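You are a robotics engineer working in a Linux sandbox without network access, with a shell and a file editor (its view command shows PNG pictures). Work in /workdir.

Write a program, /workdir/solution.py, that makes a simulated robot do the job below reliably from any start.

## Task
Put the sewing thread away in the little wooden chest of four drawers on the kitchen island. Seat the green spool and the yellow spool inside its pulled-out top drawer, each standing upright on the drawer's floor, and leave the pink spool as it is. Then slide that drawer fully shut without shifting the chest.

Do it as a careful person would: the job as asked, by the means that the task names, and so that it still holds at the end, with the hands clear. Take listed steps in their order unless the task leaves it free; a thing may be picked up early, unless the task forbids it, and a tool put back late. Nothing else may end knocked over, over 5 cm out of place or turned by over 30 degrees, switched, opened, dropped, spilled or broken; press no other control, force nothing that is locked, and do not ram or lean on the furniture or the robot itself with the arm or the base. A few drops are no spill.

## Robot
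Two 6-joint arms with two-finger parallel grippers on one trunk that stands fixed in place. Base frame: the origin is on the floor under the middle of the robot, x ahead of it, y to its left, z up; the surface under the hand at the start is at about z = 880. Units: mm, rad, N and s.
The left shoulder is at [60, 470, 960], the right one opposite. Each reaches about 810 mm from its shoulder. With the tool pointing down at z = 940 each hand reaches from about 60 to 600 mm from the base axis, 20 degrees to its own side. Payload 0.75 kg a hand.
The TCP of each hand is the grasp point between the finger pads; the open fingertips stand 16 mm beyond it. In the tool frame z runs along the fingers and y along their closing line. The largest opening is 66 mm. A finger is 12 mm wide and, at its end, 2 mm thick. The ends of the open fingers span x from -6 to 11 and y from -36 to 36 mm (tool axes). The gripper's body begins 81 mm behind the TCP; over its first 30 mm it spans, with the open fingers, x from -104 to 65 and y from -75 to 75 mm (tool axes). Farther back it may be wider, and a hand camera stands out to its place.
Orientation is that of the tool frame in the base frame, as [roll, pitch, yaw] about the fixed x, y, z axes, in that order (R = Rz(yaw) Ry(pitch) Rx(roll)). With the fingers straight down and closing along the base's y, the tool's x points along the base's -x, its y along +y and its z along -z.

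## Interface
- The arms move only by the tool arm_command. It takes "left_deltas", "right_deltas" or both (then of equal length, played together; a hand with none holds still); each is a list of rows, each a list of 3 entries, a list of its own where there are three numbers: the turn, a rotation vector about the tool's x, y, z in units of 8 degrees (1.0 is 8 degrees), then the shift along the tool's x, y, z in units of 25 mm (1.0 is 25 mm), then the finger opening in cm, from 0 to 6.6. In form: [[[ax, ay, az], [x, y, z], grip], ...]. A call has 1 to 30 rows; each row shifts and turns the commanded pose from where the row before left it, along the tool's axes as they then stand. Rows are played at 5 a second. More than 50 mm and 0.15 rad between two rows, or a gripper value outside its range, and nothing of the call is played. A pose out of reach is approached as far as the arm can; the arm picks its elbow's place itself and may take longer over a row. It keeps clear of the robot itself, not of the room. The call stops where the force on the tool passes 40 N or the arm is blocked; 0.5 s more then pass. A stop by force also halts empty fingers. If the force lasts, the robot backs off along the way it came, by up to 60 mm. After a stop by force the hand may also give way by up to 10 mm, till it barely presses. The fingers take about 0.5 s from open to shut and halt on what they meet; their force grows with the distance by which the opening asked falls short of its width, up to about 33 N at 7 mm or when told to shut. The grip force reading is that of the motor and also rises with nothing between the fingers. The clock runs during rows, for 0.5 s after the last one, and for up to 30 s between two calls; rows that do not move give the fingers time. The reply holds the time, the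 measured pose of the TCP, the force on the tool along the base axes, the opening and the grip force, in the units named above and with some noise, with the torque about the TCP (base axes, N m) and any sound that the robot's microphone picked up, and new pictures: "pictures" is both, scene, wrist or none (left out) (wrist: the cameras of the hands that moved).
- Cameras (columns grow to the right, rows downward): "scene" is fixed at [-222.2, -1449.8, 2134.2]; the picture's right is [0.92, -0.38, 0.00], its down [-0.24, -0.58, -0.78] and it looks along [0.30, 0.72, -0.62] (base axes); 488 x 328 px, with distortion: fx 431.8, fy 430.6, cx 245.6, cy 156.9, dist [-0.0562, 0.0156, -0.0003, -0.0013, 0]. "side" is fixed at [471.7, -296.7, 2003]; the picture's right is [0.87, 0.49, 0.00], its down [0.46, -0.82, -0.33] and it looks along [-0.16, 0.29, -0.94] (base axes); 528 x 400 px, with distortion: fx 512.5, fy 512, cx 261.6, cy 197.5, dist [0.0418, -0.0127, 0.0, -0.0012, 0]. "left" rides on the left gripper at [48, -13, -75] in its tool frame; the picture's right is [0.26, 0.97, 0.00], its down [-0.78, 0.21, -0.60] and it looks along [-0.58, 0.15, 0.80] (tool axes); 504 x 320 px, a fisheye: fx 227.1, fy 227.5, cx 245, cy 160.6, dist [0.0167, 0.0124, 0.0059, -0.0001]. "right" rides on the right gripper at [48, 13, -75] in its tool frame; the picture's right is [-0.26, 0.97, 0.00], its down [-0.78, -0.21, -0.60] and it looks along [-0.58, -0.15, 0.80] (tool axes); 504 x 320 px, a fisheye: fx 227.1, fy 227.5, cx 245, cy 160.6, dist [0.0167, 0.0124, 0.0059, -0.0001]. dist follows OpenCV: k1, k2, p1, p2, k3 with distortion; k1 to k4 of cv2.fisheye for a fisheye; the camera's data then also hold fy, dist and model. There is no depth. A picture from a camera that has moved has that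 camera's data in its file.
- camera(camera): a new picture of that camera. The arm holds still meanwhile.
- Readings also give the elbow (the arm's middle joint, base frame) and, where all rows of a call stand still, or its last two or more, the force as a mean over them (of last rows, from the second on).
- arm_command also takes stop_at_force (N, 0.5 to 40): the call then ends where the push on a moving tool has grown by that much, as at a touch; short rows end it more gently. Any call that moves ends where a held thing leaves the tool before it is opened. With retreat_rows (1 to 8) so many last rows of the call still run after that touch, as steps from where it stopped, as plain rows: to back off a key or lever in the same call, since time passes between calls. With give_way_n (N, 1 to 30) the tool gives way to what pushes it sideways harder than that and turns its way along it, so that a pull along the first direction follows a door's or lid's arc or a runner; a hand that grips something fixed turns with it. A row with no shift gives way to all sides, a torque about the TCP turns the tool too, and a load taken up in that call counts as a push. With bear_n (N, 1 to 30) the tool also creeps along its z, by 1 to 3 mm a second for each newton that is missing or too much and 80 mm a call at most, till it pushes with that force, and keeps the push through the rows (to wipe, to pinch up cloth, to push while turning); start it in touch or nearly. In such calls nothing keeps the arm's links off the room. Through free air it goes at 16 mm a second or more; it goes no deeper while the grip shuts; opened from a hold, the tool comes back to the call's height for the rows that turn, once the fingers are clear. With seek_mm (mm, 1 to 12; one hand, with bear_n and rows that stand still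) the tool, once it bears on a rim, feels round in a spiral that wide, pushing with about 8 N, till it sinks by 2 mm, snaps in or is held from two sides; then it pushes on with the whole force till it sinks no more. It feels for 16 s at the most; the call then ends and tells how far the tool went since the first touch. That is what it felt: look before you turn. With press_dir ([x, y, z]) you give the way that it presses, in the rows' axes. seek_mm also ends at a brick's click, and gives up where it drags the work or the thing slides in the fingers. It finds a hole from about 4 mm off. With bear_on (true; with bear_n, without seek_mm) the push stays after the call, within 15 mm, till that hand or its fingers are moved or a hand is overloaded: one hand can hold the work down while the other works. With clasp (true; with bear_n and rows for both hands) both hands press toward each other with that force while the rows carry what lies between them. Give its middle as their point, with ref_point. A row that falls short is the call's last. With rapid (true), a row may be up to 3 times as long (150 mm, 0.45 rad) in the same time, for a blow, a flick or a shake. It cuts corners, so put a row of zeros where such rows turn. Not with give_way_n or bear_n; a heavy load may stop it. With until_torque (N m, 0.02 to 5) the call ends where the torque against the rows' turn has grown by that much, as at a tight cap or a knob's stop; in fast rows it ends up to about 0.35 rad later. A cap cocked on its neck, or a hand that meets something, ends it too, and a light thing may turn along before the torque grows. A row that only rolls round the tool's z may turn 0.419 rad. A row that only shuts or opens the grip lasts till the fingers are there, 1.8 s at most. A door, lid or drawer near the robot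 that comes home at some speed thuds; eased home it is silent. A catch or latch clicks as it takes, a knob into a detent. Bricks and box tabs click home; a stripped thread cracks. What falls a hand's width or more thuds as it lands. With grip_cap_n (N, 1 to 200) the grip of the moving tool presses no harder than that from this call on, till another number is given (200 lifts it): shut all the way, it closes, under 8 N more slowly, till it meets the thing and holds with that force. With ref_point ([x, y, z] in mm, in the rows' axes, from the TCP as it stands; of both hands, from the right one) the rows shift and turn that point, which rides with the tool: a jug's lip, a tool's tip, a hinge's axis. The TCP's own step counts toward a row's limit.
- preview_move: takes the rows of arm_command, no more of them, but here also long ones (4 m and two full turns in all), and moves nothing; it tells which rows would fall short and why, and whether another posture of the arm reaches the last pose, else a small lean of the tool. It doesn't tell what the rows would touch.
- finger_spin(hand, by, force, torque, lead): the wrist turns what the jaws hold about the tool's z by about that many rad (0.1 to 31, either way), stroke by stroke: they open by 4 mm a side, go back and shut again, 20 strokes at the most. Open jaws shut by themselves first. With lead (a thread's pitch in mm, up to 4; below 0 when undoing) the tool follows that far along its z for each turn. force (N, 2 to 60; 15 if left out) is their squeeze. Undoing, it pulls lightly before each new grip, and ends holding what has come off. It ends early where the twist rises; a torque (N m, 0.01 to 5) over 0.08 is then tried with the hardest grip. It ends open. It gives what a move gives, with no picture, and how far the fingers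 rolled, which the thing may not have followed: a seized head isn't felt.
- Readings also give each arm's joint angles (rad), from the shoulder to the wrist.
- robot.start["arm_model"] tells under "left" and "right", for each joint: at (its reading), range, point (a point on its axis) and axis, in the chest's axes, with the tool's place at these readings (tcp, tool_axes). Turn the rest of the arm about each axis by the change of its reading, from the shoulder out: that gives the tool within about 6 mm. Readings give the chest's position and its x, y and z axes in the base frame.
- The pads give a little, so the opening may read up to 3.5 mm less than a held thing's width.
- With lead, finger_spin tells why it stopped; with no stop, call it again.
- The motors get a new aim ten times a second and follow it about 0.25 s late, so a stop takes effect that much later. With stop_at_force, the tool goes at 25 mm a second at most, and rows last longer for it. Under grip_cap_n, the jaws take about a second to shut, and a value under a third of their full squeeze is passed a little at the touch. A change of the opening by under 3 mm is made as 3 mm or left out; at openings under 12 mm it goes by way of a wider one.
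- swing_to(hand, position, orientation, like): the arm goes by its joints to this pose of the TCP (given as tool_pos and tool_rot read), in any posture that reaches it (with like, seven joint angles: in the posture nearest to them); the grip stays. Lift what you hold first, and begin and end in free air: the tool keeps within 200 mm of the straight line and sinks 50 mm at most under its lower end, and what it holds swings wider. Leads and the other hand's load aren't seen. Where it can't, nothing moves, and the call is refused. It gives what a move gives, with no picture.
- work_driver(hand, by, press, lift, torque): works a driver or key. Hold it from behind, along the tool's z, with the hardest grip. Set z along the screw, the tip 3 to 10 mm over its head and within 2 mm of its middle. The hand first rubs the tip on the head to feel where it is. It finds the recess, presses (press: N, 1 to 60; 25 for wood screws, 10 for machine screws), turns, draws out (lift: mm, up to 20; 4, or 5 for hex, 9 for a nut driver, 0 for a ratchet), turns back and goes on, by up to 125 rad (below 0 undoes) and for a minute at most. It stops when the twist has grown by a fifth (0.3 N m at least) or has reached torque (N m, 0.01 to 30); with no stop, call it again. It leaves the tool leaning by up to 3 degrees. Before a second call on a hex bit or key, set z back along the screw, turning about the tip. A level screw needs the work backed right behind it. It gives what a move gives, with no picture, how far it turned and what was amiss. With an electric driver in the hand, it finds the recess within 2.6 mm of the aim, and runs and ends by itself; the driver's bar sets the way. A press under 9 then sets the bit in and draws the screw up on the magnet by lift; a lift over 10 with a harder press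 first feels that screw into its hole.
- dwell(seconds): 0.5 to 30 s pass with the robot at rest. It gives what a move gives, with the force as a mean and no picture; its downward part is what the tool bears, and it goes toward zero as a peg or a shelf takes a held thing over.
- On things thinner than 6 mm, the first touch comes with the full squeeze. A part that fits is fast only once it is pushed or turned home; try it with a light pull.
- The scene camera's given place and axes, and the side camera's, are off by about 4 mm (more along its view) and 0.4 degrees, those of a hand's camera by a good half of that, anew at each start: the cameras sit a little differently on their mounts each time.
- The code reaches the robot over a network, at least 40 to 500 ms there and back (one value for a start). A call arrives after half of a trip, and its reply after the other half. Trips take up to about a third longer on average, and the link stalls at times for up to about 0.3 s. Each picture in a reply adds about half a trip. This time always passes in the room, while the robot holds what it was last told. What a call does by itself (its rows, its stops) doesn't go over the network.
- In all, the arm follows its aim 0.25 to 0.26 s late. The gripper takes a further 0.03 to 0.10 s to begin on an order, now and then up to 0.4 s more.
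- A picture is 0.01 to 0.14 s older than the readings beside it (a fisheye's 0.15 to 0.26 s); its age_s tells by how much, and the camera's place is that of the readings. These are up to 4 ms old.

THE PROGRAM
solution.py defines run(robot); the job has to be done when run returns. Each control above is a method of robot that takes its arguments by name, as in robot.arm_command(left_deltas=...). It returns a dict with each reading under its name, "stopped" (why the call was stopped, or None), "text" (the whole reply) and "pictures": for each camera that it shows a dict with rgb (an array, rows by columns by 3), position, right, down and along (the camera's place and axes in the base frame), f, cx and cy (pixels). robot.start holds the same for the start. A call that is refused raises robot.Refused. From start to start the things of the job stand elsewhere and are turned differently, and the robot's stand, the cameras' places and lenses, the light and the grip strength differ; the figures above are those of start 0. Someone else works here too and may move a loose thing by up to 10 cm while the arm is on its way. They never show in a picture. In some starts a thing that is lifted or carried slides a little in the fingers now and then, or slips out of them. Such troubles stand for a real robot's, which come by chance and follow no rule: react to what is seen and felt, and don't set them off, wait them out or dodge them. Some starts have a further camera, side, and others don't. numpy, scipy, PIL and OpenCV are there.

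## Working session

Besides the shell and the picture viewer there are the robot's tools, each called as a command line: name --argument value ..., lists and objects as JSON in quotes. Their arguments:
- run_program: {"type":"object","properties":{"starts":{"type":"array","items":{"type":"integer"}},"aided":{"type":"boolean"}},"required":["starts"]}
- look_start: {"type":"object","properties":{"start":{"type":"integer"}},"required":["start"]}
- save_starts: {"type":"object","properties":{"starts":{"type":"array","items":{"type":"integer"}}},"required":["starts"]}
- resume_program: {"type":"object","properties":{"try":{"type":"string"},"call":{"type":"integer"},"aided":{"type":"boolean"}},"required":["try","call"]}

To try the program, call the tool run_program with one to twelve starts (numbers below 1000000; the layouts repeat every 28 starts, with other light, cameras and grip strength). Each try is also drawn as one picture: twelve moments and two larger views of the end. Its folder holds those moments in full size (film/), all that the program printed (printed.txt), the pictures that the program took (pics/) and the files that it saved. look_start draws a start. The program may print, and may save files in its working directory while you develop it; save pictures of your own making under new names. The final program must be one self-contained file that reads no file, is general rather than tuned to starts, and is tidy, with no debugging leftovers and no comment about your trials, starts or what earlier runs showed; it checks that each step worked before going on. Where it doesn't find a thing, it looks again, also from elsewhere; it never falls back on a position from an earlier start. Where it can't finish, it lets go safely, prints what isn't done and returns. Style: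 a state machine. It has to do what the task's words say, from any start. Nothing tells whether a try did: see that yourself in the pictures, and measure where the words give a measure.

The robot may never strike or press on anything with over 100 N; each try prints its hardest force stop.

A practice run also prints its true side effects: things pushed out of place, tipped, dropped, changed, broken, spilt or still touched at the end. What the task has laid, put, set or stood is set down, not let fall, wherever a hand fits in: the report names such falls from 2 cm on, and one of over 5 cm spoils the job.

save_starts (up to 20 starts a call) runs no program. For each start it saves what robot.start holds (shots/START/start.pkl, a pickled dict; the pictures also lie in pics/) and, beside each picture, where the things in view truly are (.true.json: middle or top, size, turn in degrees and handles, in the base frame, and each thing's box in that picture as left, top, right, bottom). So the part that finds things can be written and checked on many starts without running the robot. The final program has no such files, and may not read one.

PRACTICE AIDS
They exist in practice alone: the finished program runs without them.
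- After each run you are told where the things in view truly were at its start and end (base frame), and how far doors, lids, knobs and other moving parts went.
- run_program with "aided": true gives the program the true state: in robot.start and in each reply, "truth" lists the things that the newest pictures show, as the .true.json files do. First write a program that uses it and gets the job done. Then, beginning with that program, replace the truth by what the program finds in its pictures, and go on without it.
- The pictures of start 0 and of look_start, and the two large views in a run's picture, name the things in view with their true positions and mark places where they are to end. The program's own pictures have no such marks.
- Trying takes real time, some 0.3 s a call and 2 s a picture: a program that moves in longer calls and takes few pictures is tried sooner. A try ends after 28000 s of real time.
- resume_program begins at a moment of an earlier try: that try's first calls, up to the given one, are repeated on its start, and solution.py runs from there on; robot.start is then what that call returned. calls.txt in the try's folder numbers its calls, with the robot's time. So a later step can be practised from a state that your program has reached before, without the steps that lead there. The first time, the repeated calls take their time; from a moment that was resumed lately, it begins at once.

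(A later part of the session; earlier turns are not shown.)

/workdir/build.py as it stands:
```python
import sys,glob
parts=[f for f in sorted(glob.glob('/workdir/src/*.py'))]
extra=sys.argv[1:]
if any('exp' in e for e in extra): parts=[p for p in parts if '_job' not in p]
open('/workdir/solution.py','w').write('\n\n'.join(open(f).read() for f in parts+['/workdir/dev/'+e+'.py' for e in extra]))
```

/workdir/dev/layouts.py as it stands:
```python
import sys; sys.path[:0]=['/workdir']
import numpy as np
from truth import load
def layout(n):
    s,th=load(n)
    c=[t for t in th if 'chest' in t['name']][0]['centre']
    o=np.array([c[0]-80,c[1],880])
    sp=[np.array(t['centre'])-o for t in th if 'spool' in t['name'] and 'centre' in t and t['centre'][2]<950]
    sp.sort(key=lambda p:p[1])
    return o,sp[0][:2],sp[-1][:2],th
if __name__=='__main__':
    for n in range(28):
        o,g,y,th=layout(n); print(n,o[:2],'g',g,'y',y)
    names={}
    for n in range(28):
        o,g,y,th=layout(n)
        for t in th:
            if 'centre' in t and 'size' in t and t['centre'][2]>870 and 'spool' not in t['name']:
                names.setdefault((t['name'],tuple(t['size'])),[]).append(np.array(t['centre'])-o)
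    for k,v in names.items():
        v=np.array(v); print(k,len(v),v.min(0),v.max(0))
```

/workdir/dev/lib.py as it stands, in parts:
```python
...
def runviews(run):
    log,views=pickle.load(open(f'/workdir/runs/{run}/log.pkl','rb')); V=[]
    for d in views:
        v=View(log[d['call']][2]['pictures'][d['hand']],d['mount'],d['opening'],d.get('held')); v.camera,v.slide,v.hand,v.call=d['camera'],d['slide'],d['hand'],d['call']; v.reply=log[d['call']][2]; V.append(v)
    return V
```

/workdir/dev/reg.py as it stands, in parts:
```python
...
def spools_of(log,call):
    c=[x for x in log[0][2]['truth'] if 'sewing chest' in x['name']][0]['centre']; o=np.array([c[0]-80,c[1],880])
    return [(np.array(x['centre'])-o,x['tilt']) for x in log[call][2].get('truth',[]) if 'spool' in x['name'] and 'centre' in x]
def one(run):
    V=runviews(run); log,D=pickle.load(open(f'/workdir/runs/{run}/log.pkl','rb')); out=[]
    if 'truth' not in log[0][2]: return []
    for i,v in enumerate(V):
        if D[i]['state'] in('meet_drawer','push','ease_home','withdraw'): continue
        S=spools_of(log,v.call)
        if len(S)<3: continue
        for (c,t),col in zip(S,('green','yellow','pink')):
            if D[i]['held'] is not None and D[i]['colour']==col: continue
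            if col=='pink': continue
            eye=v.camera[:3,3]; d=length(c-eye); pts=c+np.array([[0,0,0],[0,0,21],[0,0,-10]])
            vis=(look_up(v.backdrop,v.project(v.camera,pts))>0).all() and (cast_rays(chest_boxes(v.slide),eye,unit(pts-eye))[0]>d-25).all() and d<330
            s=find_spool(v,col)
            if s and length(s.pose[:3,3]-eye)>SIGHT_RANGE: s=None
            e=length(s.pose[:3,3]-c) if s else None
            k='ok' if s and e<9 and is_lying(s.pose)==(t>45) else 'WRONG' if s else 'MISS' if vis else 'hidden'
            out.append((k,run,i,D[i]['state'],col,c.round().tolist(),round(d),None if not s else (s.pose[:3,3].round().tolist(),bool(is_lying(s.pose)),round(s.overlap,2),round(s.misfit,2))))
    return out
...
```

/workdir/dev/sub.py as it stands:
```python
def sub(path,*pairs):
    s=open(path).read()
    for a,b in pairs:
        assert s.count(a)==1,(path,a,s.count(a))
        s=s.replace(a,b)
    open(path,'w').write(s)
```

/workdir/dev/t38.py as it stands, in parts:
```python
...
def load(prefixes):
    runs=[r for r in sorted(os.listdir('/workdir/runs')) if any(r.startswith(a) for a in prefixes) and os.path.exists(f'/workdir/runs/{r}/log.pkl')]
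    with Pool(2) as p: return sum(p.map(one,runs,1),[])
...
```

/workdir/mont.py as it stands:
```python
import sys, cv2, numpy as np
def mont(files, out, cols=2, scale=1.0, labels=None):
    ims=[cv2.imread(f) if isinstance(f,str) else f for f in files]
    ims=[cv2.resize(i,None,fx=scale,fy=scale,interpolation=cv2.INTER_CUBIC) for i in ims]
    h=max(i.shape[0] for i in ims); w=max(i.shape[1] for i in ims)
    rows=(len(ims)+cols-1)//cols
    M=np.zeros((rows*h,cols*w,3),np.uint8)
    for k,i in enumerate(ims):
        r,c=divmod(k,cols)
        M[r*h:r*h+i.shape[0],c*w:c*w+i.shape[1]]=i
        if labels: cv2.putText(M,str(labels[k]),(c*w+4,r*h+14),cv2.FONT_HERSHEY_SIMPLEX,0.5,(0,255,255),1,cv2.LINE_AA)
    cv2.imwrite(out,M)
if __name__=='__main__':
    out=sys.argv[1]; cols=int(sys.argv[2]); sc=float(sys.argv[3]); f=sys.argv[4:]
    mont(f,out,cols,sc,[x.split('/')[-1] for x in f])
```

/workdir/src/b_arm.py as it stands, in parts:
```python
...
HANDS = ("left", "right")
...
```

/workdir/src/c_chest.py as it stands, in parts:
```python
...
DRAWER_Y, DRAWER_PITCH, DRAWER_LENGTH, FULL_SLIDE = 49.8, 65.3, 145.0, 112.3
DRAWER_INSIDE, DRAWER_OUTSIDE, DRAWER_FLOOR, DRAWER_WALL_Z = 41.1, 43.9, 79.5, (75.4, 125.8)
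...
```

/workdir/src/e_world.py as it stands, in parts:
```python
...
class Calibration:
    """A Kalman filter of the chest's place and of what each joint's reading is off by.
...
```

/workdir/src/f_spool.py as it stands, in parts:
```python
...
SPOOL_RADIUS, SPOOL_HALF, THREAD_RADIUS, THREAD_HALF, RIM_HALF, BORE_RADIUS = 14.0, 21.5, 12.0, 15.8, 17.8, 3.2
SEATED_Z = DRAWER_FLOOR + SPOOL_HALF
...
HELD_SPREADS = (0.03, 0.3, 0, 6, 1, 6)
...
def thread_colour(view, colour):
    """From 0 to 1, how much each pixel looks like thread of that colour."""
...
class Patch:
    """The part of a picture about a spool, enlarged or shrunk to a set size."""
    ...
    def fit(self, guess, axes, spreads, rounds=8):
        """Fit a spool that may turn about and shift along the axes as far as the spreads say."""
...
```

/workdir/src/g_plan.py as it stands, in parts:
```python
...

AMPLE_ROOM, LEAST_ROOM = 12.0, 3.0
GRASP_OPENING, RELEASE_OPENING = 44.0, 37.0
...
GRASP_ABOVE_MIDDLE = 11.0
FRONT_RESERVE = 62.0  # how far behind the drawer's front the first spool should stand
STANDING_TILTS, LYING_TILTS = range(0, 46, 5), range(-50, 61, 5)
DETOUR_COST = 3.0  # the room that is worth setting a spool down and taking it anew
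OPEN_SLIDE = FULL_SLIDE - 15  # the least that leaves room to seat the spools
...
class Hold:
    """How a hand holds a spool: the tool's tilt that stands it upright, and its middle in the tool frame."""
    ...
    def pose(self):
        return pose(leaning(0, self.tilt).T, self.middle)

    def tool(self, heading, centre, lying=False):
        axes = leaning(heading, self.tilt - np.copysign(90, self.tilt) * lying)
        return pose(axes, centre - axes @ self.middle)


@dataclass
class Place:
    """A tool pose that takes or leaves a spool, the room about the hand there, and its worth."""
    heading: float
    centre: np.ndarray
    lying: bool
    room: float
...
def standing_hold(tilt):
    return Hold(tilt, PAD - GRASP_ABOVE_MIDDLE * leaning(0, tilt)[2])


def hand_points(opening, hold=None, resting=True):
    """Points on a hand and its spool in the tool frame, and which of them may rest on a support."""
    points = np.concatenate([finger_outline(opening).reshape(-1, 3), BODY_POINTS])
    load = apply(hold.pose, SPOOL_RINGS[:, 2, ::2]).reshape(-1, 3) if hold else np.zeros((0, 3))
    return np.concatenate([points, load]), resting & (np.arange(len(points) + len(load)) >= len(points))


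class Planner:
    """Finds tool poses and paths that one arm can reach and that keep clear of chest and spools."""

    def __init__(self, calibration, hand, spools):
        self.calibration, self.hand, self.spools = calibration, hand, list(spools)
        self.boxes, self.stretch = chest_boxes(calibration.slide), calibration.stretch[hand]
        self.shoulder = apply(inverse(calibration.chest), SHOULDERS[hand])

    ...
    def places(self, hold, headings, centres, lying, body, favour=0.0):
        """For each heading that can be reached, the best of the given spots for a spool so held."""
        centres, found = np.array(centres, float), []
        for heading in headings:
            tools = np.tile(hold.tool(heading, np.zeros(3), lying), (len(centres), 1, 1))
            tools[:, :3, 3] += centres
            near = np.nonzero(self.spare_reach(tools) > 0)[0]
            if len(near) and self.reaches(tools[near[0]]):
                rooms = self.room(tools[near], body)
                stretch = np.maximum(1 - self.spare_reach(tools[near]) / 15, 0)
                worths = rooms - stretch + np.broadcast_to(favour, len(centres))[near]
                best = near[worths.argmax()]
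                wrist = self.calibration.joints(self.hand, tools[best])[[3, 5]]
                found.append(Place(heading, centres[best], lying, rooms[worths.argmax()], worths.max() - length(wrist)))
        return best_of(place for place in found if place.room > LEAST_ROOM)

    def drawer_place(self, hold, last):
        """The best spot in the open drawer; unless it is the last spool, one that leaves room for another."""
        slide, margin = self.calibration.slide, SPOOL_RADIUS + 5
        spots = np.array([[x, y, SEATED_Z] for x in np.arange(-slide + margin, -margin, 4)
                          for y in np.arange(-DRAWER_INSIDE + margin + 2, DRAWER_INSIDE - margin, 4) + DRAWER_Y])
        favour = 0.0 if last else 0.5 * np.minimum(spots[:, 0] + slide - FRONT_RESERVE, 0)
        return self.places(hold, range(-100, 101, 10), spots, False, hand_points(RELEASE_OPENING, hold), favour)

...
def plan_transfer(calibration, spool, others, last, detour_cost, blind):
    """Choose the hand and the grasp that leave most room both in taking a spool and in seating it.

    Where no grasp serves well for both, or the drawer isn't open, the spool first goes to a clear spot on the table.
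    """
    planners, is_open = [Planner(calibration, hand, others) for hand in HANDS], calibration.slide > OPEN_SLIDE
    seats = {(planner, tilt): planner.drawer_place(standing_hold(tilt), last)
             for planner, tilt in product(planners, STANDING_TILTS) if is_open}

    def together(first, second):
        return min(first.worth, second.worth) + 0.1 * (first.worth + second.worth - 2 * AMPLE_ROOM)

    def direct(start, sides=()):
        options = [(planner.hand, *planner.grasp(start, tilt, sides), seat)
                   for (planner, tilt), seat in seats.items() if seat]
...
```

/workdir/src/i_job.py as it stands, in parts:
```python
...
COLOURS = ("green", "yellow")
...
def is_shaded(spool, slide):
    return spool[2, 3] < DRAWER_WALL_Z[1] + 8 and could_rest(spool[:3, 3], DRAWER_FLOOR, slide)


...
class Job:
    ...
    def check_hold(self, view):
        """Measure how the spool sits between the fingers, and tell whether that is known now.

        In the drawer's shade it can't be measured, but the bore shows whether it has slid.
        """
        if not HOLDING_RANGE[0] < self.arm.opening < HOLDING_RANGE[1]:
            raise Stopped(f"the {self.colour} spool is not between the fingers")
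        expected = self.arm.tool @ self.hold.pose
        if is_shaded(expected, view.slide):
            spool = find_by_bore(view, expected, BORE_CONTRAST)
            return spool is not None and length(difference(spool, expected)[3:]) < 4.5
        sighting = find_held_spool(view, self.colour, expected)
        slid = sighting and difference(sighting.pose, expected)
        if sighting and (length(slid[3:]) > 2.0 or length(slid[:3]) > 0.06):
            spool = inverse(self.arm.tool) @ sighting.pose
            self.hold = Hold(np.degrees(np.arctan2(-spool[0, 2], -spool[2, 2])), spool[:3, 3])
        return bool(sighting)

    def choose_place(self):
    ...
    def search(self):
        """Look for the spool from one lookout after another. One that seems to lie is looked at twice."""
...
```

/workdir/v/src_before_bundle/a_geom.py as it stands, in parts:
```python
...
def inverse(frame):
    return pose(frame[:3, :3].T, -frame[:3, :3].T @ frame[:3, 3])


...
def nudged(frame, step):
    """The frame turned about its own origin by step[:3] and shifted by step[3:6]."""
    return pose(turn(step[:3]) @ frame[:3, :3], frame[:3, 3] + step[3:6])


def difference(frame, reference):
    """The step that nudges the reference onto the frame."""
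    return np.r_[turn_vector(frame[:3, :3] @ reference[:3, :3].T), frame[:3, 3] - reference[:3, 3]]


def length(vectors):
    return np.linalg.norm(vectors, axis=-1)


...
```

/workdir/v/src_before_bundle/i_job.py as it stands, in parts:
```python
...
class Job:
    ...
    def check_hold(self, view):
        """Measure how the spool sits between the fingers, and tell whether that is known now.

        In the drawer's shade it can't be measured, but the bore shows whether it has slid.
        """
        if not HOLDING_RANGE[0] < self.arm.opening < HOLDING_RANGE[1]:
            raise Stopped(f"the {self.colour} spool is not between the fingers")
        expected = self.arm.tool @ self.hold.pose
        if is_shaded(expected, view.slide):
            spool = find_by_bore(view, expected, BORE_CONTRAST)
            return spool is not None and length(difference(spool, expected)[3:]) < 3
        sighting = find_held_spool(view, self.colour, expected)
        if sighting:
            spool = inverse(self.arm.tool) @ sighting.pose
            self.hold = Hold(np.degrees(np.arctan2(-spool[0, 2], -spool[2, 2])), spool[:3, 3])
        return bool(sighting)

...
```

```bash
cd /workdir; grep -v "move c" runs/017_start3000/trace.txt | grep -E "plan|place h" | awk '{print}' | uniq -c | tail -8;  grep -v "move c" runs/017_start3000/trace.txt | tail -62 | head -42; cd dev; export OMP_NUM_THREADS=1 OPENBLAS_NUM_THREADS=1; cat t18.py; python3 - <<'EOF'
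from lib import *
C=Calibration(); C.state[:2]=420,-50
S=lambda x,y,z:pose(np.eye(3),[x,y,z])
for g in (None,(-54.2,52.5),(-48,52),(-45,45),(-48,60),(-42,35),(-90,50)):
  others=[S(1.5,58,101)]+([S(*g,101)] if g else [])
  print('green',g)
  for h in HANDS:
    P=Planner(C,h,others)
    print(' ',h,' '.join('%d:%s'%(t,(lambda p:'%.1f/%.1f(%d,%d,h%d)'%(p.room,p.worth,*p.centre[:2],p.heading) if p else '-')(P.drawer_place(standing_hold(t),g is not None))) for t in STANDING_TILTS))
EOF
```

```text
      1    plan left tilt 10 h-50 room 12.0 None worth 3.2
      1    place h -45 [-80.  220.   21.5] room 12.0 spare 154
      1    plan left tilt 10 h-50 room 12.0 None worth 3.2
      1    place h -45 [-80.  220.   21.5] room 12.0 spare 156
      1    plan left tilt 10 h-50 room 12.0 None worth 3.2
      1    place h -45 [-80.  220.   21.5] room 12.0 spare 154
      1    plan left tilt 10 h-50 room 12.0 None worth 3.2
      1    place h 0 [-89.2  57.7 101. ] room 3.1 spare 0
 v180 c501 l no 17/17 s112.2 
     held [-78.4 221.6  38.4] t0 in tool [ 3.2 -0.1 17.7] 5 0.96 0.05 op 23.9
 v181 c503 l no 0/14 s112.2 
     held [-81.3 219.5  26.9] t0 in tool [ 3.2 -0.1 17.7] 5 0.96 0.05 op 23.9
 v182 c505 l no 12/12 s112.2 
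     held [-81.4 219.9  21.7] t0 in tool [ 3.2 -0.1 17.7] 5 0.96 0.05 op 23.9
== release yellow c505
== verify yellow c507
 v183 c509 l ok 67/110 s112.2 
     bore [-54.   52.5 101. ] NONE
     yellow [-82.9 222.6  21.4]  0.87 0.15
== choose yellow c509
== reach yellow c509
 v184 c511 l ok 88/153 s112.2 
     yellow [-83.5 224.7  21.4]  0.90 0.12
   plan left tilt 10 h-50 room 12.0 None worth 3.2
== grasp yellow c511
 v185 c516 l ok 77/116 s112.2 
     yellow [-83.5 224.   21.3]  1.06 -0.05
 v186 c518 l no 25/34 s112.2 
     held [-84.6 222.   20.4] t4 in tool [ 5.2 -0.1 19.4] 6 0.95 0.05 op 24.8
== carry yellow c518
   place h 0 [-89.2  57.7 101. ] room 3.1 spare 0
== set_down yellow c521
 v187 c522 l ok 176/258 s112.4 
     held [-87.2  54.4 188.8] t12 in tool [ 5.4 -0.2 19.2] 6 0.92 0.09 op 24.8
 v188 c524 l ok 168/257 s112.3 
     held [-87.7  56.3 152.6] t7 in tool [ 5.4 -0.1 19. ] 6 0.95 0.06 op 24.5
 v189 c526 l ok 136/187 s112.4 
     bore [-88.2  56.4 119.4] -> [ 0.3 -0.4  0. ] c0.4
 v190 c528 l ok 102/167 s112.4 
     bore [-89.4  57.5 103.6] -> [ 0.3 -0.2 -0. ] c0.3
 v191 c530 l ok 124/167 s112.4 
     bore [-89.1  57.1 103.1] -> [ 0.3 -0.3  0. ] c0.3
== release yellow c530
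== verify yellow c532
 v192 c534 l ok 198/270 s112.4 
     bore [-54.2  52.5 101. ] -> [-1.2 -0.1  0. ] c0.8
     bore [-88.7  57.2 101. ] -> [-2.3  0.5  0. ] c0.5
     pink [  3.1  57.1 100.8]  0.73 0.28
== choose yellow c534
== inspect yellow c534
from lib import *
from layouts import layout
up=lambda x,y,z=DRAWER_FLOOR:pose(np.eye(3),[x,y,z+SPOOL_HALF])
def clutter_gap(o,th,T):
    P=apply(T,hand_points(GRASP_OPENING)[0]); g=99
    for t in th:
        if t['name'] in('noodle bowl','ice dish'):
            c=np.array(t['centre'])-o; R,H=t['size'][0]/2,t['size'][2]; r=length(P[:,:2]-c[:2]); z=P[:,2]
            rad=R*(0.55+0.45*np.sqrt(np.clip(z/H,0,1)))
            g=min(g,np.where(z<H,r-rad,np.hypot(np.maximum(r-R,0),z-H)).min())
    return g
if __name__=='__main__':
  for n in map(int,sys.argv[1:]):
    o,g,y,th=layout(n); C=Calibration(); C.state[:2]=o[:2]; others=[up(1,58)]; line=f'{n:2d}'; t=time.time()
    for sp,rest,last in ((g,[up(*y,0)],False),(y,[],True)):
        p=plan_transfer(C,up(*sp,0),others+rest,last,DETOUR_COST,())
        if p is None: line+=' | NONE'; continue
        P=Planner(C,p.hand,others+rest); l=P.drawer_place(p.hold,last) if not p.staging else P.table_place(p.hold,[p.staging])
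        body=hand_points(25,p.hold); a,b=p.hold.tool(p.take.heading,p.take.centre),p.hold.tool(l.heading,l.centre)
        path=sum(P.way_out(a,body),[])+sum(P.way_out(b,body),[])
        line+=f' | {p.hand[0]}{"T" if p.staging else "D"} t{p.hold.tilt} h{p.take.heading} r{p.take.room:.0f} c{clutter_gap(o,th,a):.0f} >h{l.heading} {l.centre[0]:.0f},{l.centre[1]:.0f} r{l.room:.0f} s{P.spare_reach(b):.0f} p{P.room(path,body).min():.0f}'
        others.append(up(*l.centre[:2]))
    print(line,round(time.time()-t),flush=True)
green None
  left 0:- 5:7.2/0.1(-61,69,h-90) 10:12.0/9.1(-53,61,h-90) 15:11.3/10.4(-49,37,h-70) 20:12.0/11.7(-49,37,h-70) 25:12.0/11.7(-49,37,h-70) 30:10.8/10.4(-49,33,h-70) 35:9.6/9.2(-45,33,h-70) 40:8.0/7.1(-49,33,h-80) 45:5.3/4.2(-49,29,h-80)
  right 0:- 5:7.0/-0.1(-61,29,h90) 10:12.0/9.5(-53,49,h60) 15:11.6/11.4(-49,53,h60) 20:11.5/11.5(-49,53,h60) 25:11.5/11.4(-49,57,h60) 30:12.0/9.8(-53,57,h80) 35:9.6/8.9(-49,65,h80) 40:7.4/6.6(-49,65,h80) 45:5.0/4.0(-49,69,h80)
green (-54.2, 52.5)
  left 0:- 5:- 10:6.2/4.2(-89,49,h0) 15:4.4/2.6(-85,45,h0) 20:3.4/2.2(-85,45,h0) 25:- 30:- 35:- 40:- 45:-
  right 0:- 5:- 10:6.2/4.2(-89,49,h0) 15:4.4/3.1(-85,45,h0) 20:3.4/2.2(-85,45,h0) 25:- 30:- 35:- 40:- 45:-
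green (-48, 52)
  left 0:- 5:- 10:9.3/7.2(-85,49,h0) 15:6.5/4.9(-85,49,h0) 20:5.4/4.2(-81,49,h0) 25:3.6/2.3(-81,49,h0) 30:- 35:- 40:- 45:-
  right 0:- 5:3.3/2.4(-73,29,h80) 10:9.3/7.3(-85,49,h0) 15:6.5/5.0(-85,49,h0) 20:5.4/4.2(-81,49,h0) 25:3.6/2.3(-81,49,h0) 30:- 35:- 40:- 45:-
green (-45, 45)
  left 0:- 5:4.7/3.6(-69,69,h-80) 10:9.3/7.2(-85,49,h0) 15:8.7/7.0(-81,49,h0) 20:6.4/5.2(-81,49,h0) 25:4.9/3.6(-77,49,h0) 30:- 35:- 40:- 45:-
  right 0:- 5:- 10:9.3/7.3(-85,49,h0) 15:8.7/7.1(-81,49,h0) 20:6.4/5.2(-81,49,h0) 25:4.9/3.6(-77,49,h0) 30:- 35:- 40:- 45:-
green (-48, 60)
  left 0:- 5:- 10:9.3/7.2(-85,49,h0) 15:7.4/5.8(-81,49,h0) 20:6.4/5.2(-81,49,h0) 25:5.2/4.3(-61,29,h-100) 30:3.4/3.3(-37,29,h-60) 35:3.3/2.8(-41,29,h-70) 40:3.3/2.7(-41,29,h-70) 45:-
  right 0:- 5:7.0/5.7(-69,29,h90) 10:9.3/7.3(-85,49,h0) 15:7.4/5.8(-81,49,h0) 20:6.1/5.4(-69,33,h90) 25:5.3/4.4(-69,33,h90) 30:3.7/2.8(-69,33,h90) 35:- 40:- 45:-
green (-42, 35)
  left 0:- 5:8.3/6.9(-65,65,h-80) 10:9.1/8.4(-65,65,h-90) 15:9.5/8.9(-65,65,h-90) 20:7.4/6.7(-65,65,h-90) 25:6.7/5.4(-73,49,h0) 30:5.7/4.8(-65,61,h-90) 35:3.3/2.3(-69,61,h-90) 40:- 45:-
  right 0:- 5:- 10:9.3/7.3(-85,49,h0) 15:8.7/7.1(-81,49,h0) 20:7.9/6.7(-77,49,h0) 25:7.0/6.1(-69,69,h100) 30:5.9/4.9(-73,69,h100) 35:3.9/3.2(-41,69,h80) 40:3.5/2.7(-41,69,h80) 45:-
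green (-90, 50)
  left 0:- 5:- 10:4.8/3.6(-45,69,h-90) 15:9.5/8.7(-45,45,h-40) 20:8.0/7.7(-45,45,h-40) 25:7.4/7.0(-45,41,h-40) 30:6.8/6.4(-41,41,h-40) 35:5.1/4.0(-49,41,h-20) 40:3.3/2.7(-37,37,h-40) 45:-
  right 0:- 5:- 10:6.0/4.8(-45,29,h90) 15:9.4/8.7(-45,53,h40) 20:7.7/7.6(-41,57,h50) 25:7.6/7.2(-41,57,h40) 30:6.7/6.2(-41,57,h40) 35:5.3/4.2(-49,57,h20) 40:3.4/2.7(-37,61,h40) 45:-
```

```bash
cd /workdir; python3 - <<'EOF'
import re,glob
for f in sorted(glob.glob('runs/01[2-7]*/trace.txt')):
    L=open(f).read().split('\n'); out=[]
    for i,l in enumerate(L):
        m=re.search(r'plan (\w+) tilt (\S+) h(\S+) room (\S+) (.*) worth',l)
        if m: plan=m.groups()
        if l.startswith('== set_down') and not L[i-1].startswith('     held'):
            pl=[x for x in L[max(i-6,0):i] if 'place h' in x]
            v=[j for j in range(i,min(i+6,len(L))) if L[j].startswith(' v')]
            if not v or not pl: continue
            h=re.search(r'held .*\] t(\d+) in tool \[.*\] (\S+) ',L[v[0]+1]); tt=re.findall(r'\]t(\d+)',L[v[0]])
            r=re.search(r'place h (\S+) \[(.*)\] room (\S+) spare (\S+)',pl[-1])
            c=[float(x) for x in r.group(2).split()]
            out.append('%s t%s>%s%s @%d,%d h%s r%s s%s'%(plan[0][0],plan[1],h.group(2) if h else '?','' if not h or not tt else ' (fit t%s true %s)'%(h.group(1),','.join(tt)),c[0],c[1],r.group(1),r.group(3),r.group(4)))
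    print(f[5:-10],' | '.join(out[:3]))
EOF
```

```text
012_start40 r t25>22 (fit t10 true 7) @-53,45 h70 r7.9 s0 | l t0>-1 (fit t8 true 7) @-89,49 h0 r6.2 s18
012_start41 r t25>23 (fit t10 true 8) @-49,53 h60 r8.9 s2 | l t0>-3 (fit t9 true 8) @-85,49 h-10 r8.2 s14
012_start42 r t20>18 (fit t4 true 2) @-51,53 h60 r11.4 s25 | l t15>12 (fit t12 true 10) @-85,49 h0 r7.0 s1
012_start43 r t40>36 (fit t0 true 3) @-80,-210 h45 r12.0 s256 | r t40>37 (fit t11 true 7) @-49,53 h80 r6.9 s1 | l t0>-3 (fit t0 true 3) @-86,49 h0 r8.9 s50
012_start44 r t15>13 (fit t7 true 6) @-53,53 h60 r12.0 s13 | l t45>38 (fit t1 true 7) @-80,220 h-45 r12.0 s268 | l t10>7 (fit t12 true 10) @-89,53 h0 r5.6 s1
012_start45 r t15>13 (fit t8 true 7) @-50,53 h50 r10.8 s10 | l t10>6 (fit t13 true 12) @-82,49 h-10 r4.7 s0 | l t10>5 (fit t1 true 1) @-80,220 h-45 r12.0 s156
012_start46 r t25>23 (fit t11 true 9) @-53,53 h60 r9.4 s3 | l t0>-3 (fit t9 true 6) @-89,49 h-10 r6.1 s17
012_start47 l t30>29 (fit t1 true 1) @-49,37 h-70 r9.7 s122 | l t0>-2 (fit t1 true 1) @-84,49 h0 r9.9 s55
013_start1028 r t30>28 (fit t7 true 4) @-53,53 h60 r11.8 s13 | l t5>3 (fit t5 true 3) @-89,49 h0 r6.2 s33
013_start1029 r t25>22 (fit t10 true 8) @-54,53 h70 r10.8 s3 | l t0>-2 (fit t6 true 5) @-89,49 h0 r6.2 s23
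013_start1030 r t35>32 (fit t13 true 10) @-52,65 h80 r8.9 s0 | r t35>31 (fit t10 true 6) @-48,57 h60 r5.4 s2
013_start1031 r t25>23 @-49,57 h50 r10.0 s45 | l t15>12 (fit t11 true 10) @-85,49 h0 r9.1 s1
013_start1032 r t10>10 (fit t5 true 4) @-100,-100 h60 r12.0 s59 | l t30>26 (fit t1 true 3) @-50,33 h-70 r11.2 s85 | l t45>36 (fit t1 true 10) @-80,220 h-30 r12.0 s287
013_start1033 l t25>23 (fit t2 true 2) @-48,33 h-70 r9.7 s109 | l t0>-3 @-84,49 h-10 r8.3 s58
013_start1034 r t30>27 (fit t10 true 8) @-53,65 h80 r11.3 s2 | l t15>12 (fit t4 true 1) @-69,33 h-100 r8.7 s41
013_start1035 r t25>23 (fit t12 true 10) @-49,57 h60 r10.6 s3 | l t35>31 (fit t0 true 5) @-30,260 h-30 r12.0 s260 | l t0>-2 (fit t8 true 7) @-85,49 h0 r9.9 s22
014_start1030 l t30>28 (fit t1 true 1) @-53,37 h-70 r11.8 s54 | l t35>31 (fit t1 true 5) @-80,220 h-30 r12.0 s227 | l t10>5 (fit t9 true 8) @-69,69 h-90 r6.3 s14
015_start1017 r t25>22 (fit t13 true 10) @-49,57 h50 r10.0 s2 | l t10>6 (fit t1 true 5) @-30,260 h-30 r12.0 s172 | l t0>-3 (fit t9 true 7) @-80,49 h0 r9.1 s19
015_start1024 r t15>13 (fit t7 true 6) @-53,53 h60 r11.4 s13 | l t10>7 (fit t0 true 4) @-80,220 h-45 r12.0 s157 | l t10>7 (fit t12 true 10) @-82,53 h-10 r3.5 s1
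015_start1031 r t10>9 @-100,-100 h45 r12.0 s164 | r t15>13 (fit t11 true 10) @-45,53 h50 r11.1 s8 | r t15>13 (fit t11 true 9) @-45,53 h50 r11.3 s10
016_start2016 
016_start2019 r t30>27 (fit t9 true 6) @-53,65 h80 r10.1 s10 | l t0>-1 (fit t6 true 5) @-85,49 h10 r8.3 s27
016_start2021 r t45.0>33 (fit t0 true 12) @-80,-210 h30 r10.3 s244 | r t40>36 (fit t8 true 4) @-49,61 h80 r7.2 s8 | l t10>7 (fit t10 true 8) @-85,49 h0 r8.8 s9
016_start2027 
017_start3000 r t15>13 @-54,53 h60 r11.8 s9 | l t10>6 @-80,220 h-45 r12.0 s153 | l t10>6 @-80,220 h-45 r12.0 s152
017_start3001 r t40>34 @-49,57 h80 r7.0 s5 | l t10>8 @-85,49 h0 r7.7 s14
017_start3002 r t35>32 @-52,57 h80 r8.3 s2 | l t15>12 @-85,49 h0 r5.9 s23
017_start3003 r t20>18 @-50,53 h50 r11.9 s21 | l t15>12 @-85,49 h0 r6.2 s4
017_start3004 r t35>32 @-49,65 h80 r8.7 s0 | r t35>31 @-49,57 h60 r7.0 s4 | l t15>12 @-85,49 h0 r7.6 s20
017_start3005 r t25>24 @-49,57 h50 r10.0 s2 | l t45>38 @-80,220 h-45 r12.0 s294 | l t0>-1 @-85,49 h0 r9.9 s21
017_start3006 r t30>28 @-49,45 h60 r5.5 s0 | l t15>12 @-85,49 h0 r7.0 s21
017_start3007 r t30>28 @-53,53 h70 r10.4 s10 | l t0>-2 @-89,49 h0 r6.2 s22
017_start3008 r t30>26 @-53,65 h80 r11.4 s9 | r t30>27 @-49,57 h50 r9.8 s5 | l t0>-2 @-85,49 h0 r9.6 s18
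017_start3009 r t25>22 @-53,41 h80 r9.5 s0 | l t0>-2 @-89,45 h0 r6.2 s21
```

```bash
cd /workdir/dev; export OMP_NUM_THREADS=1 OPENBLAS_NUM_THREADS=1; sed -n 1,40p reg.py; cat > t42.py <<'EOF'
# held spool: tight against loose tilt
from lib import *
import os
from reg import spools_of
from multiprocessing import Pool
def one(run):
    V=runviews(run); log,D=pickle.load(open(f'/workdir/runs/{run}/log.pkl','rb')); out=[]; H=None; n=0
    for i,v in enumerate(V):
        if D[i]['held'] is None: continue
        if D[i]['state']=='grasp': H=D[i]['held']; n=0
        n+=1
        tool=v.camera@inverse(v.mount); e=tool@H
        if is_shaded(e,v.slide) or n>3: continue
        col=D[i]['colour']; S=spools_of(log,v.call)
        if len(S)<3: continue
        c,t=S[('green','yellow').index(col)]
        patch=Patch(v,thread_colour(v,col),e[:3,3]); ax=tool[:3,:3]; r=[]
        for sw in (0,.2,-.2):
          e2=nudged(e,np.r_[sw*ax[:,1],0,0,0])
          for sp in ((0.03,0.002,0,6,1,6),HELD_SPREADS):
            s=patch.fit(e2,ax,sp); L=inverse(tool)@s.pose
            r.append((s.misfit,np.degrees(np.arctan2(-L[0,2],-L[2,2])),*((s.pose[:3,3]-c)@ax)))
        out.append((run,i,D[i]['state'],col,np.degrees(np.arctan2(-H[0,2],-H[2,2])),(e[:3,3]-c)@ax,np.array(r)))
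    return out
if __name__=='__main__':
    runs=[r for r in sorted(os.listdir('/workdir/runs')) if r[:3] in('012','013','015')]
    with Pool(2) as p: R=sum(p.map(one,runs,1),[])
    pickle.dump(R,open('/workdir/v/held42.pkl','wb'))
    for col in COLOURS:
      for lo,hi in((0,7),(7,22),(22,37),(37,46)):
        Q=[r for r in R if r[3]==col and lo<=r[4]+.01<hi]
        if not Q: continue
        A=np.array([r[6] for r in Q]); T=np.array([r[4] for r in Q]); E=np.array([r[5] for r in Q])
        print(col,lo,hi,len(Q),'plan err',E.mean(0),E.std(0),'\n   tight err',A[:,0,2:].mean(0),A[:,0,2:].std(0),'loose err',A[:,1,2:].mean(0),A[:,1,2:].std(0),'tilt bias %.1f +- %.1f'%((A[:,1,1]-T).mean(),(A[:,1,1]-T).std()),'\n   gain',np.percentile(A[:,0,0]-A[:,1,0],[0,50,100]),'gain swung',np.percentile(A[:,2,0]-A[:,3,0],[0,50,100]),np.percentile(A[:,4,0]-A[:,5,0],[0,50,100]))
EOF
python3 t42.py
```

```text
# finder against the truth on the views of aided runs
from lib import *
import os
from multiprocessing import Pool
def spools_of(log,call):
    c=[x for x in log[0][2]['truth'] if 'sewing chest' in x['name']][0]['centre']; o=np.array([c[0]-80,c[1],880])
    return [(np.array(x['centre'])-o,x['tilt']) for x in log[call][2].get('truth',[]) if 'spool' in x['name'] and 'centre' in x]
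def one(run):
    V=runviews(run); log,D=pickle.load(open(f'/workdir/runs/{run}/log.pkl','rb')); out=[]
    if 'truth' not in log[0][2]: return []
    for i,v in enumerate(V):
        if D[i]['state'] in('meet_drawer','push','ease_home','withdraw'): continue
        S=spools_of(log,v.call)
        if len(S)<3: continue
        for (c,t),col in zip(S,('green','yellow','pink')):
            if D[i]['held'] is not None and D[i]['colour']==col: continue
            if col=='pink': continue
            eye=v.camera[:3,3]; d=length(c-eye); pts=c+np.array([[0,0,0],[0,0,21],[0,0,-10]])
            vis=(look_up(v.backdrop,v.project(v.camera,pts))>0).all() and (cast_rays(chest_boxes(v.slide),eye,unit(pts-eye))[0]>d-25).all() and d<330
            s=find_spool(v,col)
            if s and length(s.pose[:3,3]-eye)>SIGHT_RANGE: s=None
            e=length(s.pose[:3,3]-c) if s else None
            k='ok' if s and e<9 and is_lying(s.pose)==(t>45) else 'WRONG' if s else 'MISS' if vis else 'hidden'
            out.append((k,run,i,D[i]['state'],col,c.round().tolist(),round(d),None if not s else (s.pose[:3,3].round().tolist(),bool(is_lying(s.pose)),round(s.overlap,2),round(s.misfit,2))))
    return out
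if __name__=='__main__':
    runs=[r for r in sorted(os.listdir('/workdir/runs')) if any(r.startswith(a) for a in sys.argv[1:]) and os.path.exists(f'/workdir/runs/{r}/log.pkl')]
    with Pool(2) as p: R=sum(p.map(one,runs),[])
    print(Counter((r[0],r[4]) for r in R))
    for r in R:
        if r[0] in('WRONG','MISS'): print(*[str(x).replace('np.float64','').replace('np.float32','') for x in r])
green 7 22 21 plan err [0.73 0.02 0.08] [3.03 0.86 1.73] 
   tight err [ 0.76 -0.13  0.14] [1.   0.84 0.99] loose err [ 0.84 -0.1  -0.8 ] [1.03 0.83 1.05] tilt bias -1.4 +- 0.7 
   gain [-0.01  0.01  0.02] gain swung [0.07 0.19 0.24] [0.19 0.27 0.4 ]
green 22 37 38 plan err [ 0.76 -0.08  0.24] [2.32 0.84 2.65] 
   tight err [ 0.75 -0.18  1.05] [1.36 0.82 1.64] loose err [ 0.89 -0.14 -0.42] [1.36 0.83 1.84] tilt bias -2.3 +- 0.9 
   gain [-0.    0.01  0.03] gain swung [0.06 0.11 0.16] [0.07 0.14 0.2 ]
green 37 46 6 plan err [ 2.69 -0.38 -0.64] [3.52 0.88 0.58] 
   tight err [ 0.65 -0.44  1.11] [0.4  0.82 0.45] loose err [ 0.87 -0.35 -1.01] [0.43 0.82 0.76] tilt bias -3.4 +- 0.6 
   gain [0.01 0.02 0.02] gain swung [0.06 0.07 0.08] [0.03 0.05 0.09]
yellow 0 7 33 plan err [0.27 0.03 0.85] [1.71 1.05 1.65] 
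   tight err [0.08 0.04 1.95] [1.46 0.99 0.93] loose err [ 0.27 -0.01  0.18] [1.5  1.   0.99] tilt bias -2.4 +- 0.7 
   gain [0.03 0.07 0.14] gain swung [0.3  0.36 0.44] [0.39 0.55 0.64]
yellow 7 22 30 plan err [0.68 0.58 0.7 ] [1.85 1.02 1.82] 
   tight err [0.18 0.72 1.84] [0.95 0.97 1.15] loose err [ 0.43  0.61 -0.38] [0.94 0.97 0.99] tilt bias -3.1 +- 0.4 
   gain [0.03 0.05 0.1 ] gain swung [0.19 0.24 0.29] [0.19 0.25 0.3 ]
yellow 22 37 3 plan err [-0.04  0.6   0.69] [0.54 0.28 0.43] 
   tight err [-1.97  0.82  3.05] [0.41 0.28 0.36] loose err [-1.56  0.68 -0.13] [0.44 0.3  0.71] tilt bias -4.8 +- 0.4 
   gain [-0.    0.03  0.03] gain swung [0.05 0.1  0.1 ] [0.05 0.05 0.05]
yellow 37 46 6 plan err [ 2.19 -0.14  1.15] [0.61 0.87 1.01] 
   tight err [-0.62  0.3   4.85] [0.77 0.87 1.32] loose err [-0.08  0.07 -0.26] [0.85 0.91 1.62] tilt bias -8.3 +- 1.2 
   gain [0.02 0.03 0.03] gain swung [0.01 0.05 0.07] [-0.  0.  0.]
```

```bash
cd /workdir; export OMP_NUM_THREADS=1 OPENBLAS_NUM_THREADS=1; python3 - <<'EOF'
import sys; sys.path.insert(0,'dev')
from sub import sub
sub('src/i_job.py',
('''        slid = sighting and difference(sighting.pose, expected)
        if sighting and (length(slid[3:]) > 2.0 or length(slid[:3]) > 0.06):
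            spool = inverse(self.arm.tool) @ sighting.pose
            self.hold = Hold(np.degrees(np.arctan2(-spool[0, 2], -spool[2, 2])), spool[:3, 3])
        return bool(sighting)
''','''        if sighting:
            self.hold = self.hold.corrected(inverse(self.arm.tool) @ sighting.pose)
        return bool(sighting)
'''))
sub('src/g_plan.py',
('''        return pose(axes, centre - axes @ self.middle)
''','''        return pose(axes, centre - axes @ self.middle)

    def corrected(self, spool):
        """The hold as the spool's pose in the tool frame shows it, where that is beyond the camera's doubt."""
        tilt = np.degrees(np.arctan2(-spool[0, 2], -spool[2, 2]))
        if abs(tilt - self.tilt) > 10:
            return Hold(tilt, spool[:3, 3])
        return Hold(self.tilt, spool[:3, 3]) if length(spool[:3, 3] - self.middle) > 2 else self
'''))
EOF
cat > dev/t43.py <<'EOF'
# room of both seats over all layouts, with slightly wrong holds
import lib
from lib import *
from layouts import layout
from multiprocessing import Pool
up=lambda x,y,z=DRAWER_FLOOR:pose(np.eye(3),[x,y,z+SPOOL_HALF])
def make(reserve,slope,dx):
    def drawer_place(self, hold, last):
        slide, margin = self.calibration.slide, SPOOL_RADIUS + 5
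        spots = np.array([[x, y, SEATED_Z] for x in np.arange(-slide + margin, -margin, dx)
                          for y in np.arange(-DRAWER_INSIDE + margin + 2, DRAWER_INSIDE - margin, 4) + DRAWER_Y])
        favour = 0.0 if last else slope * np.minimum(spots[:, 0] + slide - reserve, 0)
        return self.places(hold, range(-100, 101, 10), spots, False, hand_points(RELEASE_OPENING, hold), favour)
    return drawer_place
def one(a):
    n,v=a; Planner.drawer_place=make(*v); rng=np.random.default_rng(n)
    o,g,y,th=layout(n); C=Calibration(); C.state[:2]=o[:2]; others=[up(1,58)]; out=[]
    for sp,rest,last in ((g,[up(*y,0)],False),(y,[],True)):
        p=plan_transfer(C,up(*sp,0),others+rest,last,DETOUR_COST,()); st=0
        if p and p.staging: p=plan_transfer(C,up(*p.staging,0),others+rest,last,50,()); st=1
        if p is None or p.staging: out.append(None); break
        P=Planner(C,p.hand,others+rest)
        L=[P.drawer_place(Hold(p.hold.tilt,p.hold.middle+rng.normal(0,2.2,3)*[1,0,1]),last) for _ in range(4)]
        out.append((p.hand[0],st,p.hold.tilt,[(l.room,*l.centre[:2]) if l else (0,0,0) for l in L]))
        l=next(l for l in L if l); others.append(up(*(l.centre[:2]+rng.normal(0,1,2))))
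    return out
if __name__=='__main__':
    for v in eval(sys.argv[1]):
        t=time.time()
        with Pool(2) as p: R=p.map(one,[(n,v) for n in range(28)],1)
        print(v,'none',sum(r[-1] is None for r in R),'staged',sum(x[1] for r in R for x in r if x),round(time.time()-t))
        for k in(0,1):
            A=np.array([r[k][3] for r in R if len(r)>k and r[k]]).reshape(-1,3); print('  ',k,'room pct',np.percentile(A[:,0],[0,5,25,50,75]),'noseat',(A[:,0]==0).sum(),'x',np.percentile(A[A[:,0]>0,1],[0,25,50,75,100]),flush=True)
EOF
cd dev; timeout 570 python3 t43.py "[(62,.5,4),(66,1,4)]"
```

```text
(62, 0.5, 4) none 0 staged 6 77
   0 room pct [ 6.31  7.67  9.97 10.89 11.94] noseat 0 x [-53.3 -49.3 -49.3 -49.3 -49.3]
   1 room pct [3.66 5.82 6.68 8.26 9.42] noseat 0 x [-89.3 -85.3 -85.3 -85.3 -49.3]
(66, 1, 4) none 0 staged 7 76
   0 room pct [ 3.99  5.96  8.82  9.55 10.45] noseat 0 x [-49.3 -45.3 -45.3 -45.3 -45.3]
   1 room pct [4.18 6.69 8.12 9.31 9.97] noseat 0 x [-85.3 -85.3 -85.3 -81.3 -57.3]
```

```bash
cd /workdir/dev; export OMP_NUM_THREADS=1 OPENBLAS_NUM_THREADS=1; timeout 570 python3 t43.py "[(65,1,2),(64,1,3)]"
```

```text
(65, 1, 2) none 0 staged 4 100
   0 room pct [ 4.73  6.27  9.38 10.38 11.16] noseat 0 x [-47.3 -47.3 -47.3 -47.3 -45.3]
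   1 room pct [0.   5.62 7.98 9.01 9.67] noseat 2 x [-87.3 -85.3 -85.3 -83.3 -39.3]
(64, 1, 3) none 0 staged 4 89
   0 room pct [ 5.17  6.89  9.26 10.64 11.45] noseat 0 x [-48.3 -48.3 -48.3 -48.3 -45.3]
   1 room pct [0.   5.89 7.62 8.38 9.39] noseat 2 x [-87.3 -84.3 -84.3 -84.3 -39.3]
```

```bash
cd /workdir; export OMP_NUM_THREADS=1 OPENBLAS_NUM_THREADS=1; python3 - <<'EOF'
import sys; sys.path.insert(0,'dev')
from sub import sub
sub('src/g_plan.py',
('AMPLE_ROOM, LEAST_ROOM = 12.0, 3.0','AMPLE_ROOM, PLANNED_ROOM, LEAST_ROOM = 12.0, 3.0, 1.5'),
('FRONT_RESERVE = 62.0','FRONT_RESERVE = 65.0'),
('''    def __init__(self, calibration, hand, spools):
        self.calibration, self.hand, self.spools = calibration, hand, list(spools)
''','''    def __init__(self, calibration, hand, spools, least_room=LEAST_ROOM):
        self.calibration, self.hand, self.spools, self.least_room = calibration, hand, list(spools), least_room
'''),
('if place.room > LEAST_ROOM)','if place.room > self.least_room)'),
('np.arange(-slide + margin, -margin, 4)','np.arange(-slide + margin, -margin, 2)'),
('else 0.5 * np.minimum(spots','else np.minimum(spots'),
('''    planners, is_open = [Planner(calibration, hand, others) for hand in HANDS], calibration.slide > OPEN_SLIDE
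''','''    planners = [Planner(calibration, hand, others, PLANNED_ROOM) for hand in HANDS]
    is_open = calibration.slide > OPEN_SLIDE
'''))
EOF
grep -n "LEAST_ROOM" src/*.py; for r in 3004 3008; do grep -v "move c" runs/017_start$r/trace.txt | grep -B14 -A3 "== carry" | sed -n '19,40p'; echo; done; python3 dev/summ.py 017 | tail -30
```

```text
src/g_plan.py:3:AMPLE_ROOM, PLANNED_ROOM, LEAST_ROOM = 12.0, 3.0, 1.5
src/g_plan.py:69:    def __init__(self, calibration, hand, spools, least_room=LEAST_ROOM):
src/i_job.py:174:        return planner.spare_reach(tool) > -4 and room > max(LEAST_ROOM, self.place.room - 3)
     held [-48.3  68.1 186. ] t13 in tool [10.8  0.3 15.3] 32 0.87 0.14 op 24.3
== carry green c25
   place h 60 [-49.3  57.7 101. ] room 7.0 spare 4
== set_down green c28
 v9 c29 r ok 108/115 s112.6 
--
== verify green c39
 v14 c41 r ok 166/210 s112.4 
     bore [-49.2  58.5 101. ] -> [0.4 0.6 0. ] c0.9
     pink [  1.6  57.9 100.8]  1.07 -0.06
== choose green c41
== reach yellow c41
 v15 c44 l ok 51/63 s112.3 
     yellow [ 94.8 165.7  21.5]  1.10 -0.09
   plan left tilt 15 h-70 room 12.0 None worth 4.8
== grasp yellow c44
 v16 c50 l no 18/24 s112.3 
     yellow [ 95.4 165.3  21.4]  1.14 -0.14
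 v17 c52 l no 2/3 s112.3 
     held [ 95.  167.1  27.2] t4 in tool [ 6.2 -0.1 15.2] 11 0.96 0.06 op 24.3
== carry yellow c52
   place h 0 [-85.3  49.7 101. ] room 7.6 spare 20

     held [-52.2  67.2 183.4] t11 in tool [10.2 -0.1 17.7] 26 0.96 0.04 op 25.0
== carry green c22
   place h 50 [-49.6  57.7 101. ] room 9.8 spare 5
== set_down green c25
 v8 c26 r ok 131/148 s112.7 
--
== reach yellow c38
 v14 c41 l no 0/0 s112.6 
     yellow [ 21.  246.7  21.5]  0.75 0.31
   plan left tilt 0 h-30 room 12.0 None worth 8.3
== choose yellow c41
== reach yellow c41
 v15 c43 l no 0/9 s112.6 
     yellow [ 21.1 247.1  21.5]  0.78 0.28
   plan left tilt 0 h-30 room 12.0 None worth 8.3
== grasp yellow c43
 v16 c48 l no 0/13 s112.6 
     yellow [ 21.4 246.3  21.5]  1.11 -0.08
 v17 c52 l no 0/0 s112.6 
     held [ 21.8 247.5  22.5] t2 in tool [ 3.9 -0.  19.2] -2 0.91 0.11 op 24.4
== carry yellow c52
   place h 0 [-85.6  49.7 101. ] room 9.6 spare 18

start3000 min 0.49 gras v14 h5.2,-0.0,15.9/13 h3.9,-0.1,19.7/5 h5.3,-0.1,19.4/6 h1.8,-0.0,17.4/5 h6.1,-0.1,20.5/6 h2.2,0.1,17.2/6 h2.6,-0.0,17.6/5 h6.8,-0.1,19.7/6 h4.4,-0.2,19.6/6 h1.0,-0.1,17.1/5 h3.8,0.0,17.5/6 h4.7,-0.0,18.9/6 h4.6,0.0,18.1/6 h2.7,0.0,17.3/5 h4.4,-0.0,18.8/6 h5.7,-0.1,18.9/6 h2.1,-0.1,18.3/5 h7.1,-0.0,19.7/7 h3.6,-0.1,17.9/6 h3.2,-0.1,17.7/5 h5.4,-0.1,19.0/6 | v5:gras:no(12/21) v6:gras:no(12/21) v15:gras:no(15/17) v17:set_:no(0/25) v18:set_:no(0/17) v19:set_:no(0/13) v20:set_:no(0/13) v24:gras:no(1/10) v26:set_:no(23/25) v27:set_:no(17/17) v28:set_:no(15/15) v29:set_:no(13/13) v33:gras:no(13/13) v35:set_:no(24/25) v36:set_:no(15/15) v37:set_:no(13/13) v38:set_:no(12/12) v42:gras:no(13/13) v44:set_:no(26/26) v45:set_:no(17/17) v46:set_:no(15/15) v47:set_:no(14/14) v51:gras:no(0/0) v53:set_:no(25/25) v54:set_:no(16/16) v55:set_:no(14/14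) v56:set_:no(13/13) v60:gras:no(6/6) v62:set_:no(24/24) v63:set_:no(16/16) v64:set_:no(14/14) v65:set_:no(12/12) v69:gras:no(9/9) v71:set_:no(25/26) v72:set_:no(17/18) v73:set_:no(13/15) v74:set_:no(6/14) v78:gras:no(16/16) v80:set_:no(26/26) v81:set_:no(17/17) v82:set_:no(14/14) v83:set_:no(13/13) v87:gras:no(13/13) v89:set_:no(23/24) v90:set_:no(15/16) v91:set_:no(13/13) v92:set_:no(12/12) v96:gras:no(8/8) v98:set_:no(14/25) v99:set_:no(16/17) v100:set_:no(14/14) v101:set_:no(0/13) v105:gras:no(19/19) v107:set_:no(24/25) v108:set_:no(16/17) v109:set_:no(1/15) v110:set_:no(13/13) v114:gras:no(16/16) v116:set_:no(22/26) v117:set_:no(15/17) v118:set_:no(14/14) v119:set_:no(0/13) v123:gras:no(8/8) v125:set_:no(25/25) v126:set_:no(16/16) v127:set_:no(8/14) v128:set_:no(13/13) v132:gras:no(5/8) v134:set_:no(22/25) v135:set_:no(13/17) v136:set_:no(13/14) v137:set_:no(0/13) v141:gras:no(6/8) v143:set_:no(24/25) v144:set_:no(18/18) v145:set_:no(15/15) v146:set_:no(14/14) v150:gras:no(7/7) v152:set_:no(24/24) v153:set_:no(15/16) v154:set_:no(0/13) v155:set_:no(12/12) v159:gras:no(4/4) v161:set_:no(25/26) v162:set_:no(10/18) v163:set_:no(12/15) v164:set_:no(0/15) v168:gras:no(0/0) v170:set_:no(22/25) v171:set_:no(16/17) v172:set_:no(14/15) v173:set_:no(0/13) v177:gras:no(12/12) v179:set_:no(24/24) v180:set_:no(17/17) v181:set_:no(0/14) v182:set_:no(12/12) v186:gras:no(25/34)
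start3001 min 0.48 gras v9 h8.0,-0.2,16.9/34 h5.7,0.1,15.9/7 | v5:gras:no(0/5) v18:gras:no(20/20) v19:gras:no(12/19)
start3002 min 0.60 set_ v11 h7.8,-0.1,14.8/32 h6.6,0.0,17.6/11 | v4:reac:no(0/13) v5:reac:no(0/1) v6:gras:no(0/0) v7:gras:no(0/0) v16:gras:no(25/34)
start3003 min 0.65 meet v24 h8.5,0.9,21.5/19 h4.5,0.1,17.0/12 | v5:gras:no(23/28) v6:gras:no(13/25) v13:veri: yellow [ 38.3 88.1 158.6] LYING [0.8 0.6] 0.57 0.65
start3004 min 0.65 meet v26 h11.3,0.0,13.9/31 h6.0,-0.1,16.3/12 | v5:reac:no(4/8) v6:gras:no(0/0) v7:gras:no(0/0) v16:gras:no(18/24) v17:gras:no(2/3)
start3005 min 0.62 meet v34 h9.7,-0.1,17.7/24 h11.0,0.3,15.7/38 h3.9,0.0,17.3/-2 | v16:gras:no(22/22) v25:gras:no(20/35) v26:gras:no(4/4)
start3006 min 0.68 set_ v11 h12.6,-0.0,15.8/27 h6.4,-0.0,15.7/12 | v4:reac:no(0/7) v5:reac:no(3/7) v6:gras:no(0/0) v7:gras:no(0/0) v14:reac:no(8/19) v15:gras:no(0/1) v16:gras:no(0/1)
start3007 min 0.67 set_ v9 h12.1,-0.6,15.4/27 h2.4,0.0,15.1/-2 | v6:gras:no(0/0) v13:reac:no(1/20) v14:gras:no(0/8) v15:gras:no(0/8)
start3008 min 0.69 push v29 h10.7,-0.3,16.2/26 h3.8,-0.1,18.6/-2 | v14:reac:no(0/0) v15:reac:no(0/9) v16:gras:no(0/13) v17:gras:no(0/0)
start3009 min 0.39 gras v6 h8.5,0.4,19.7/22 h3.3,-0.1,18.2/-2 | v13:reac:no(20/21) v14:reac:no(19/19) v15:gras:no(10/10) v16:gras:no(0/0)
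```

```bash
cd /workdir; python3 build.py hook; python3 -c "import ast;ast.parse(open('solution.py').read())"
```

```text
(no output)
```

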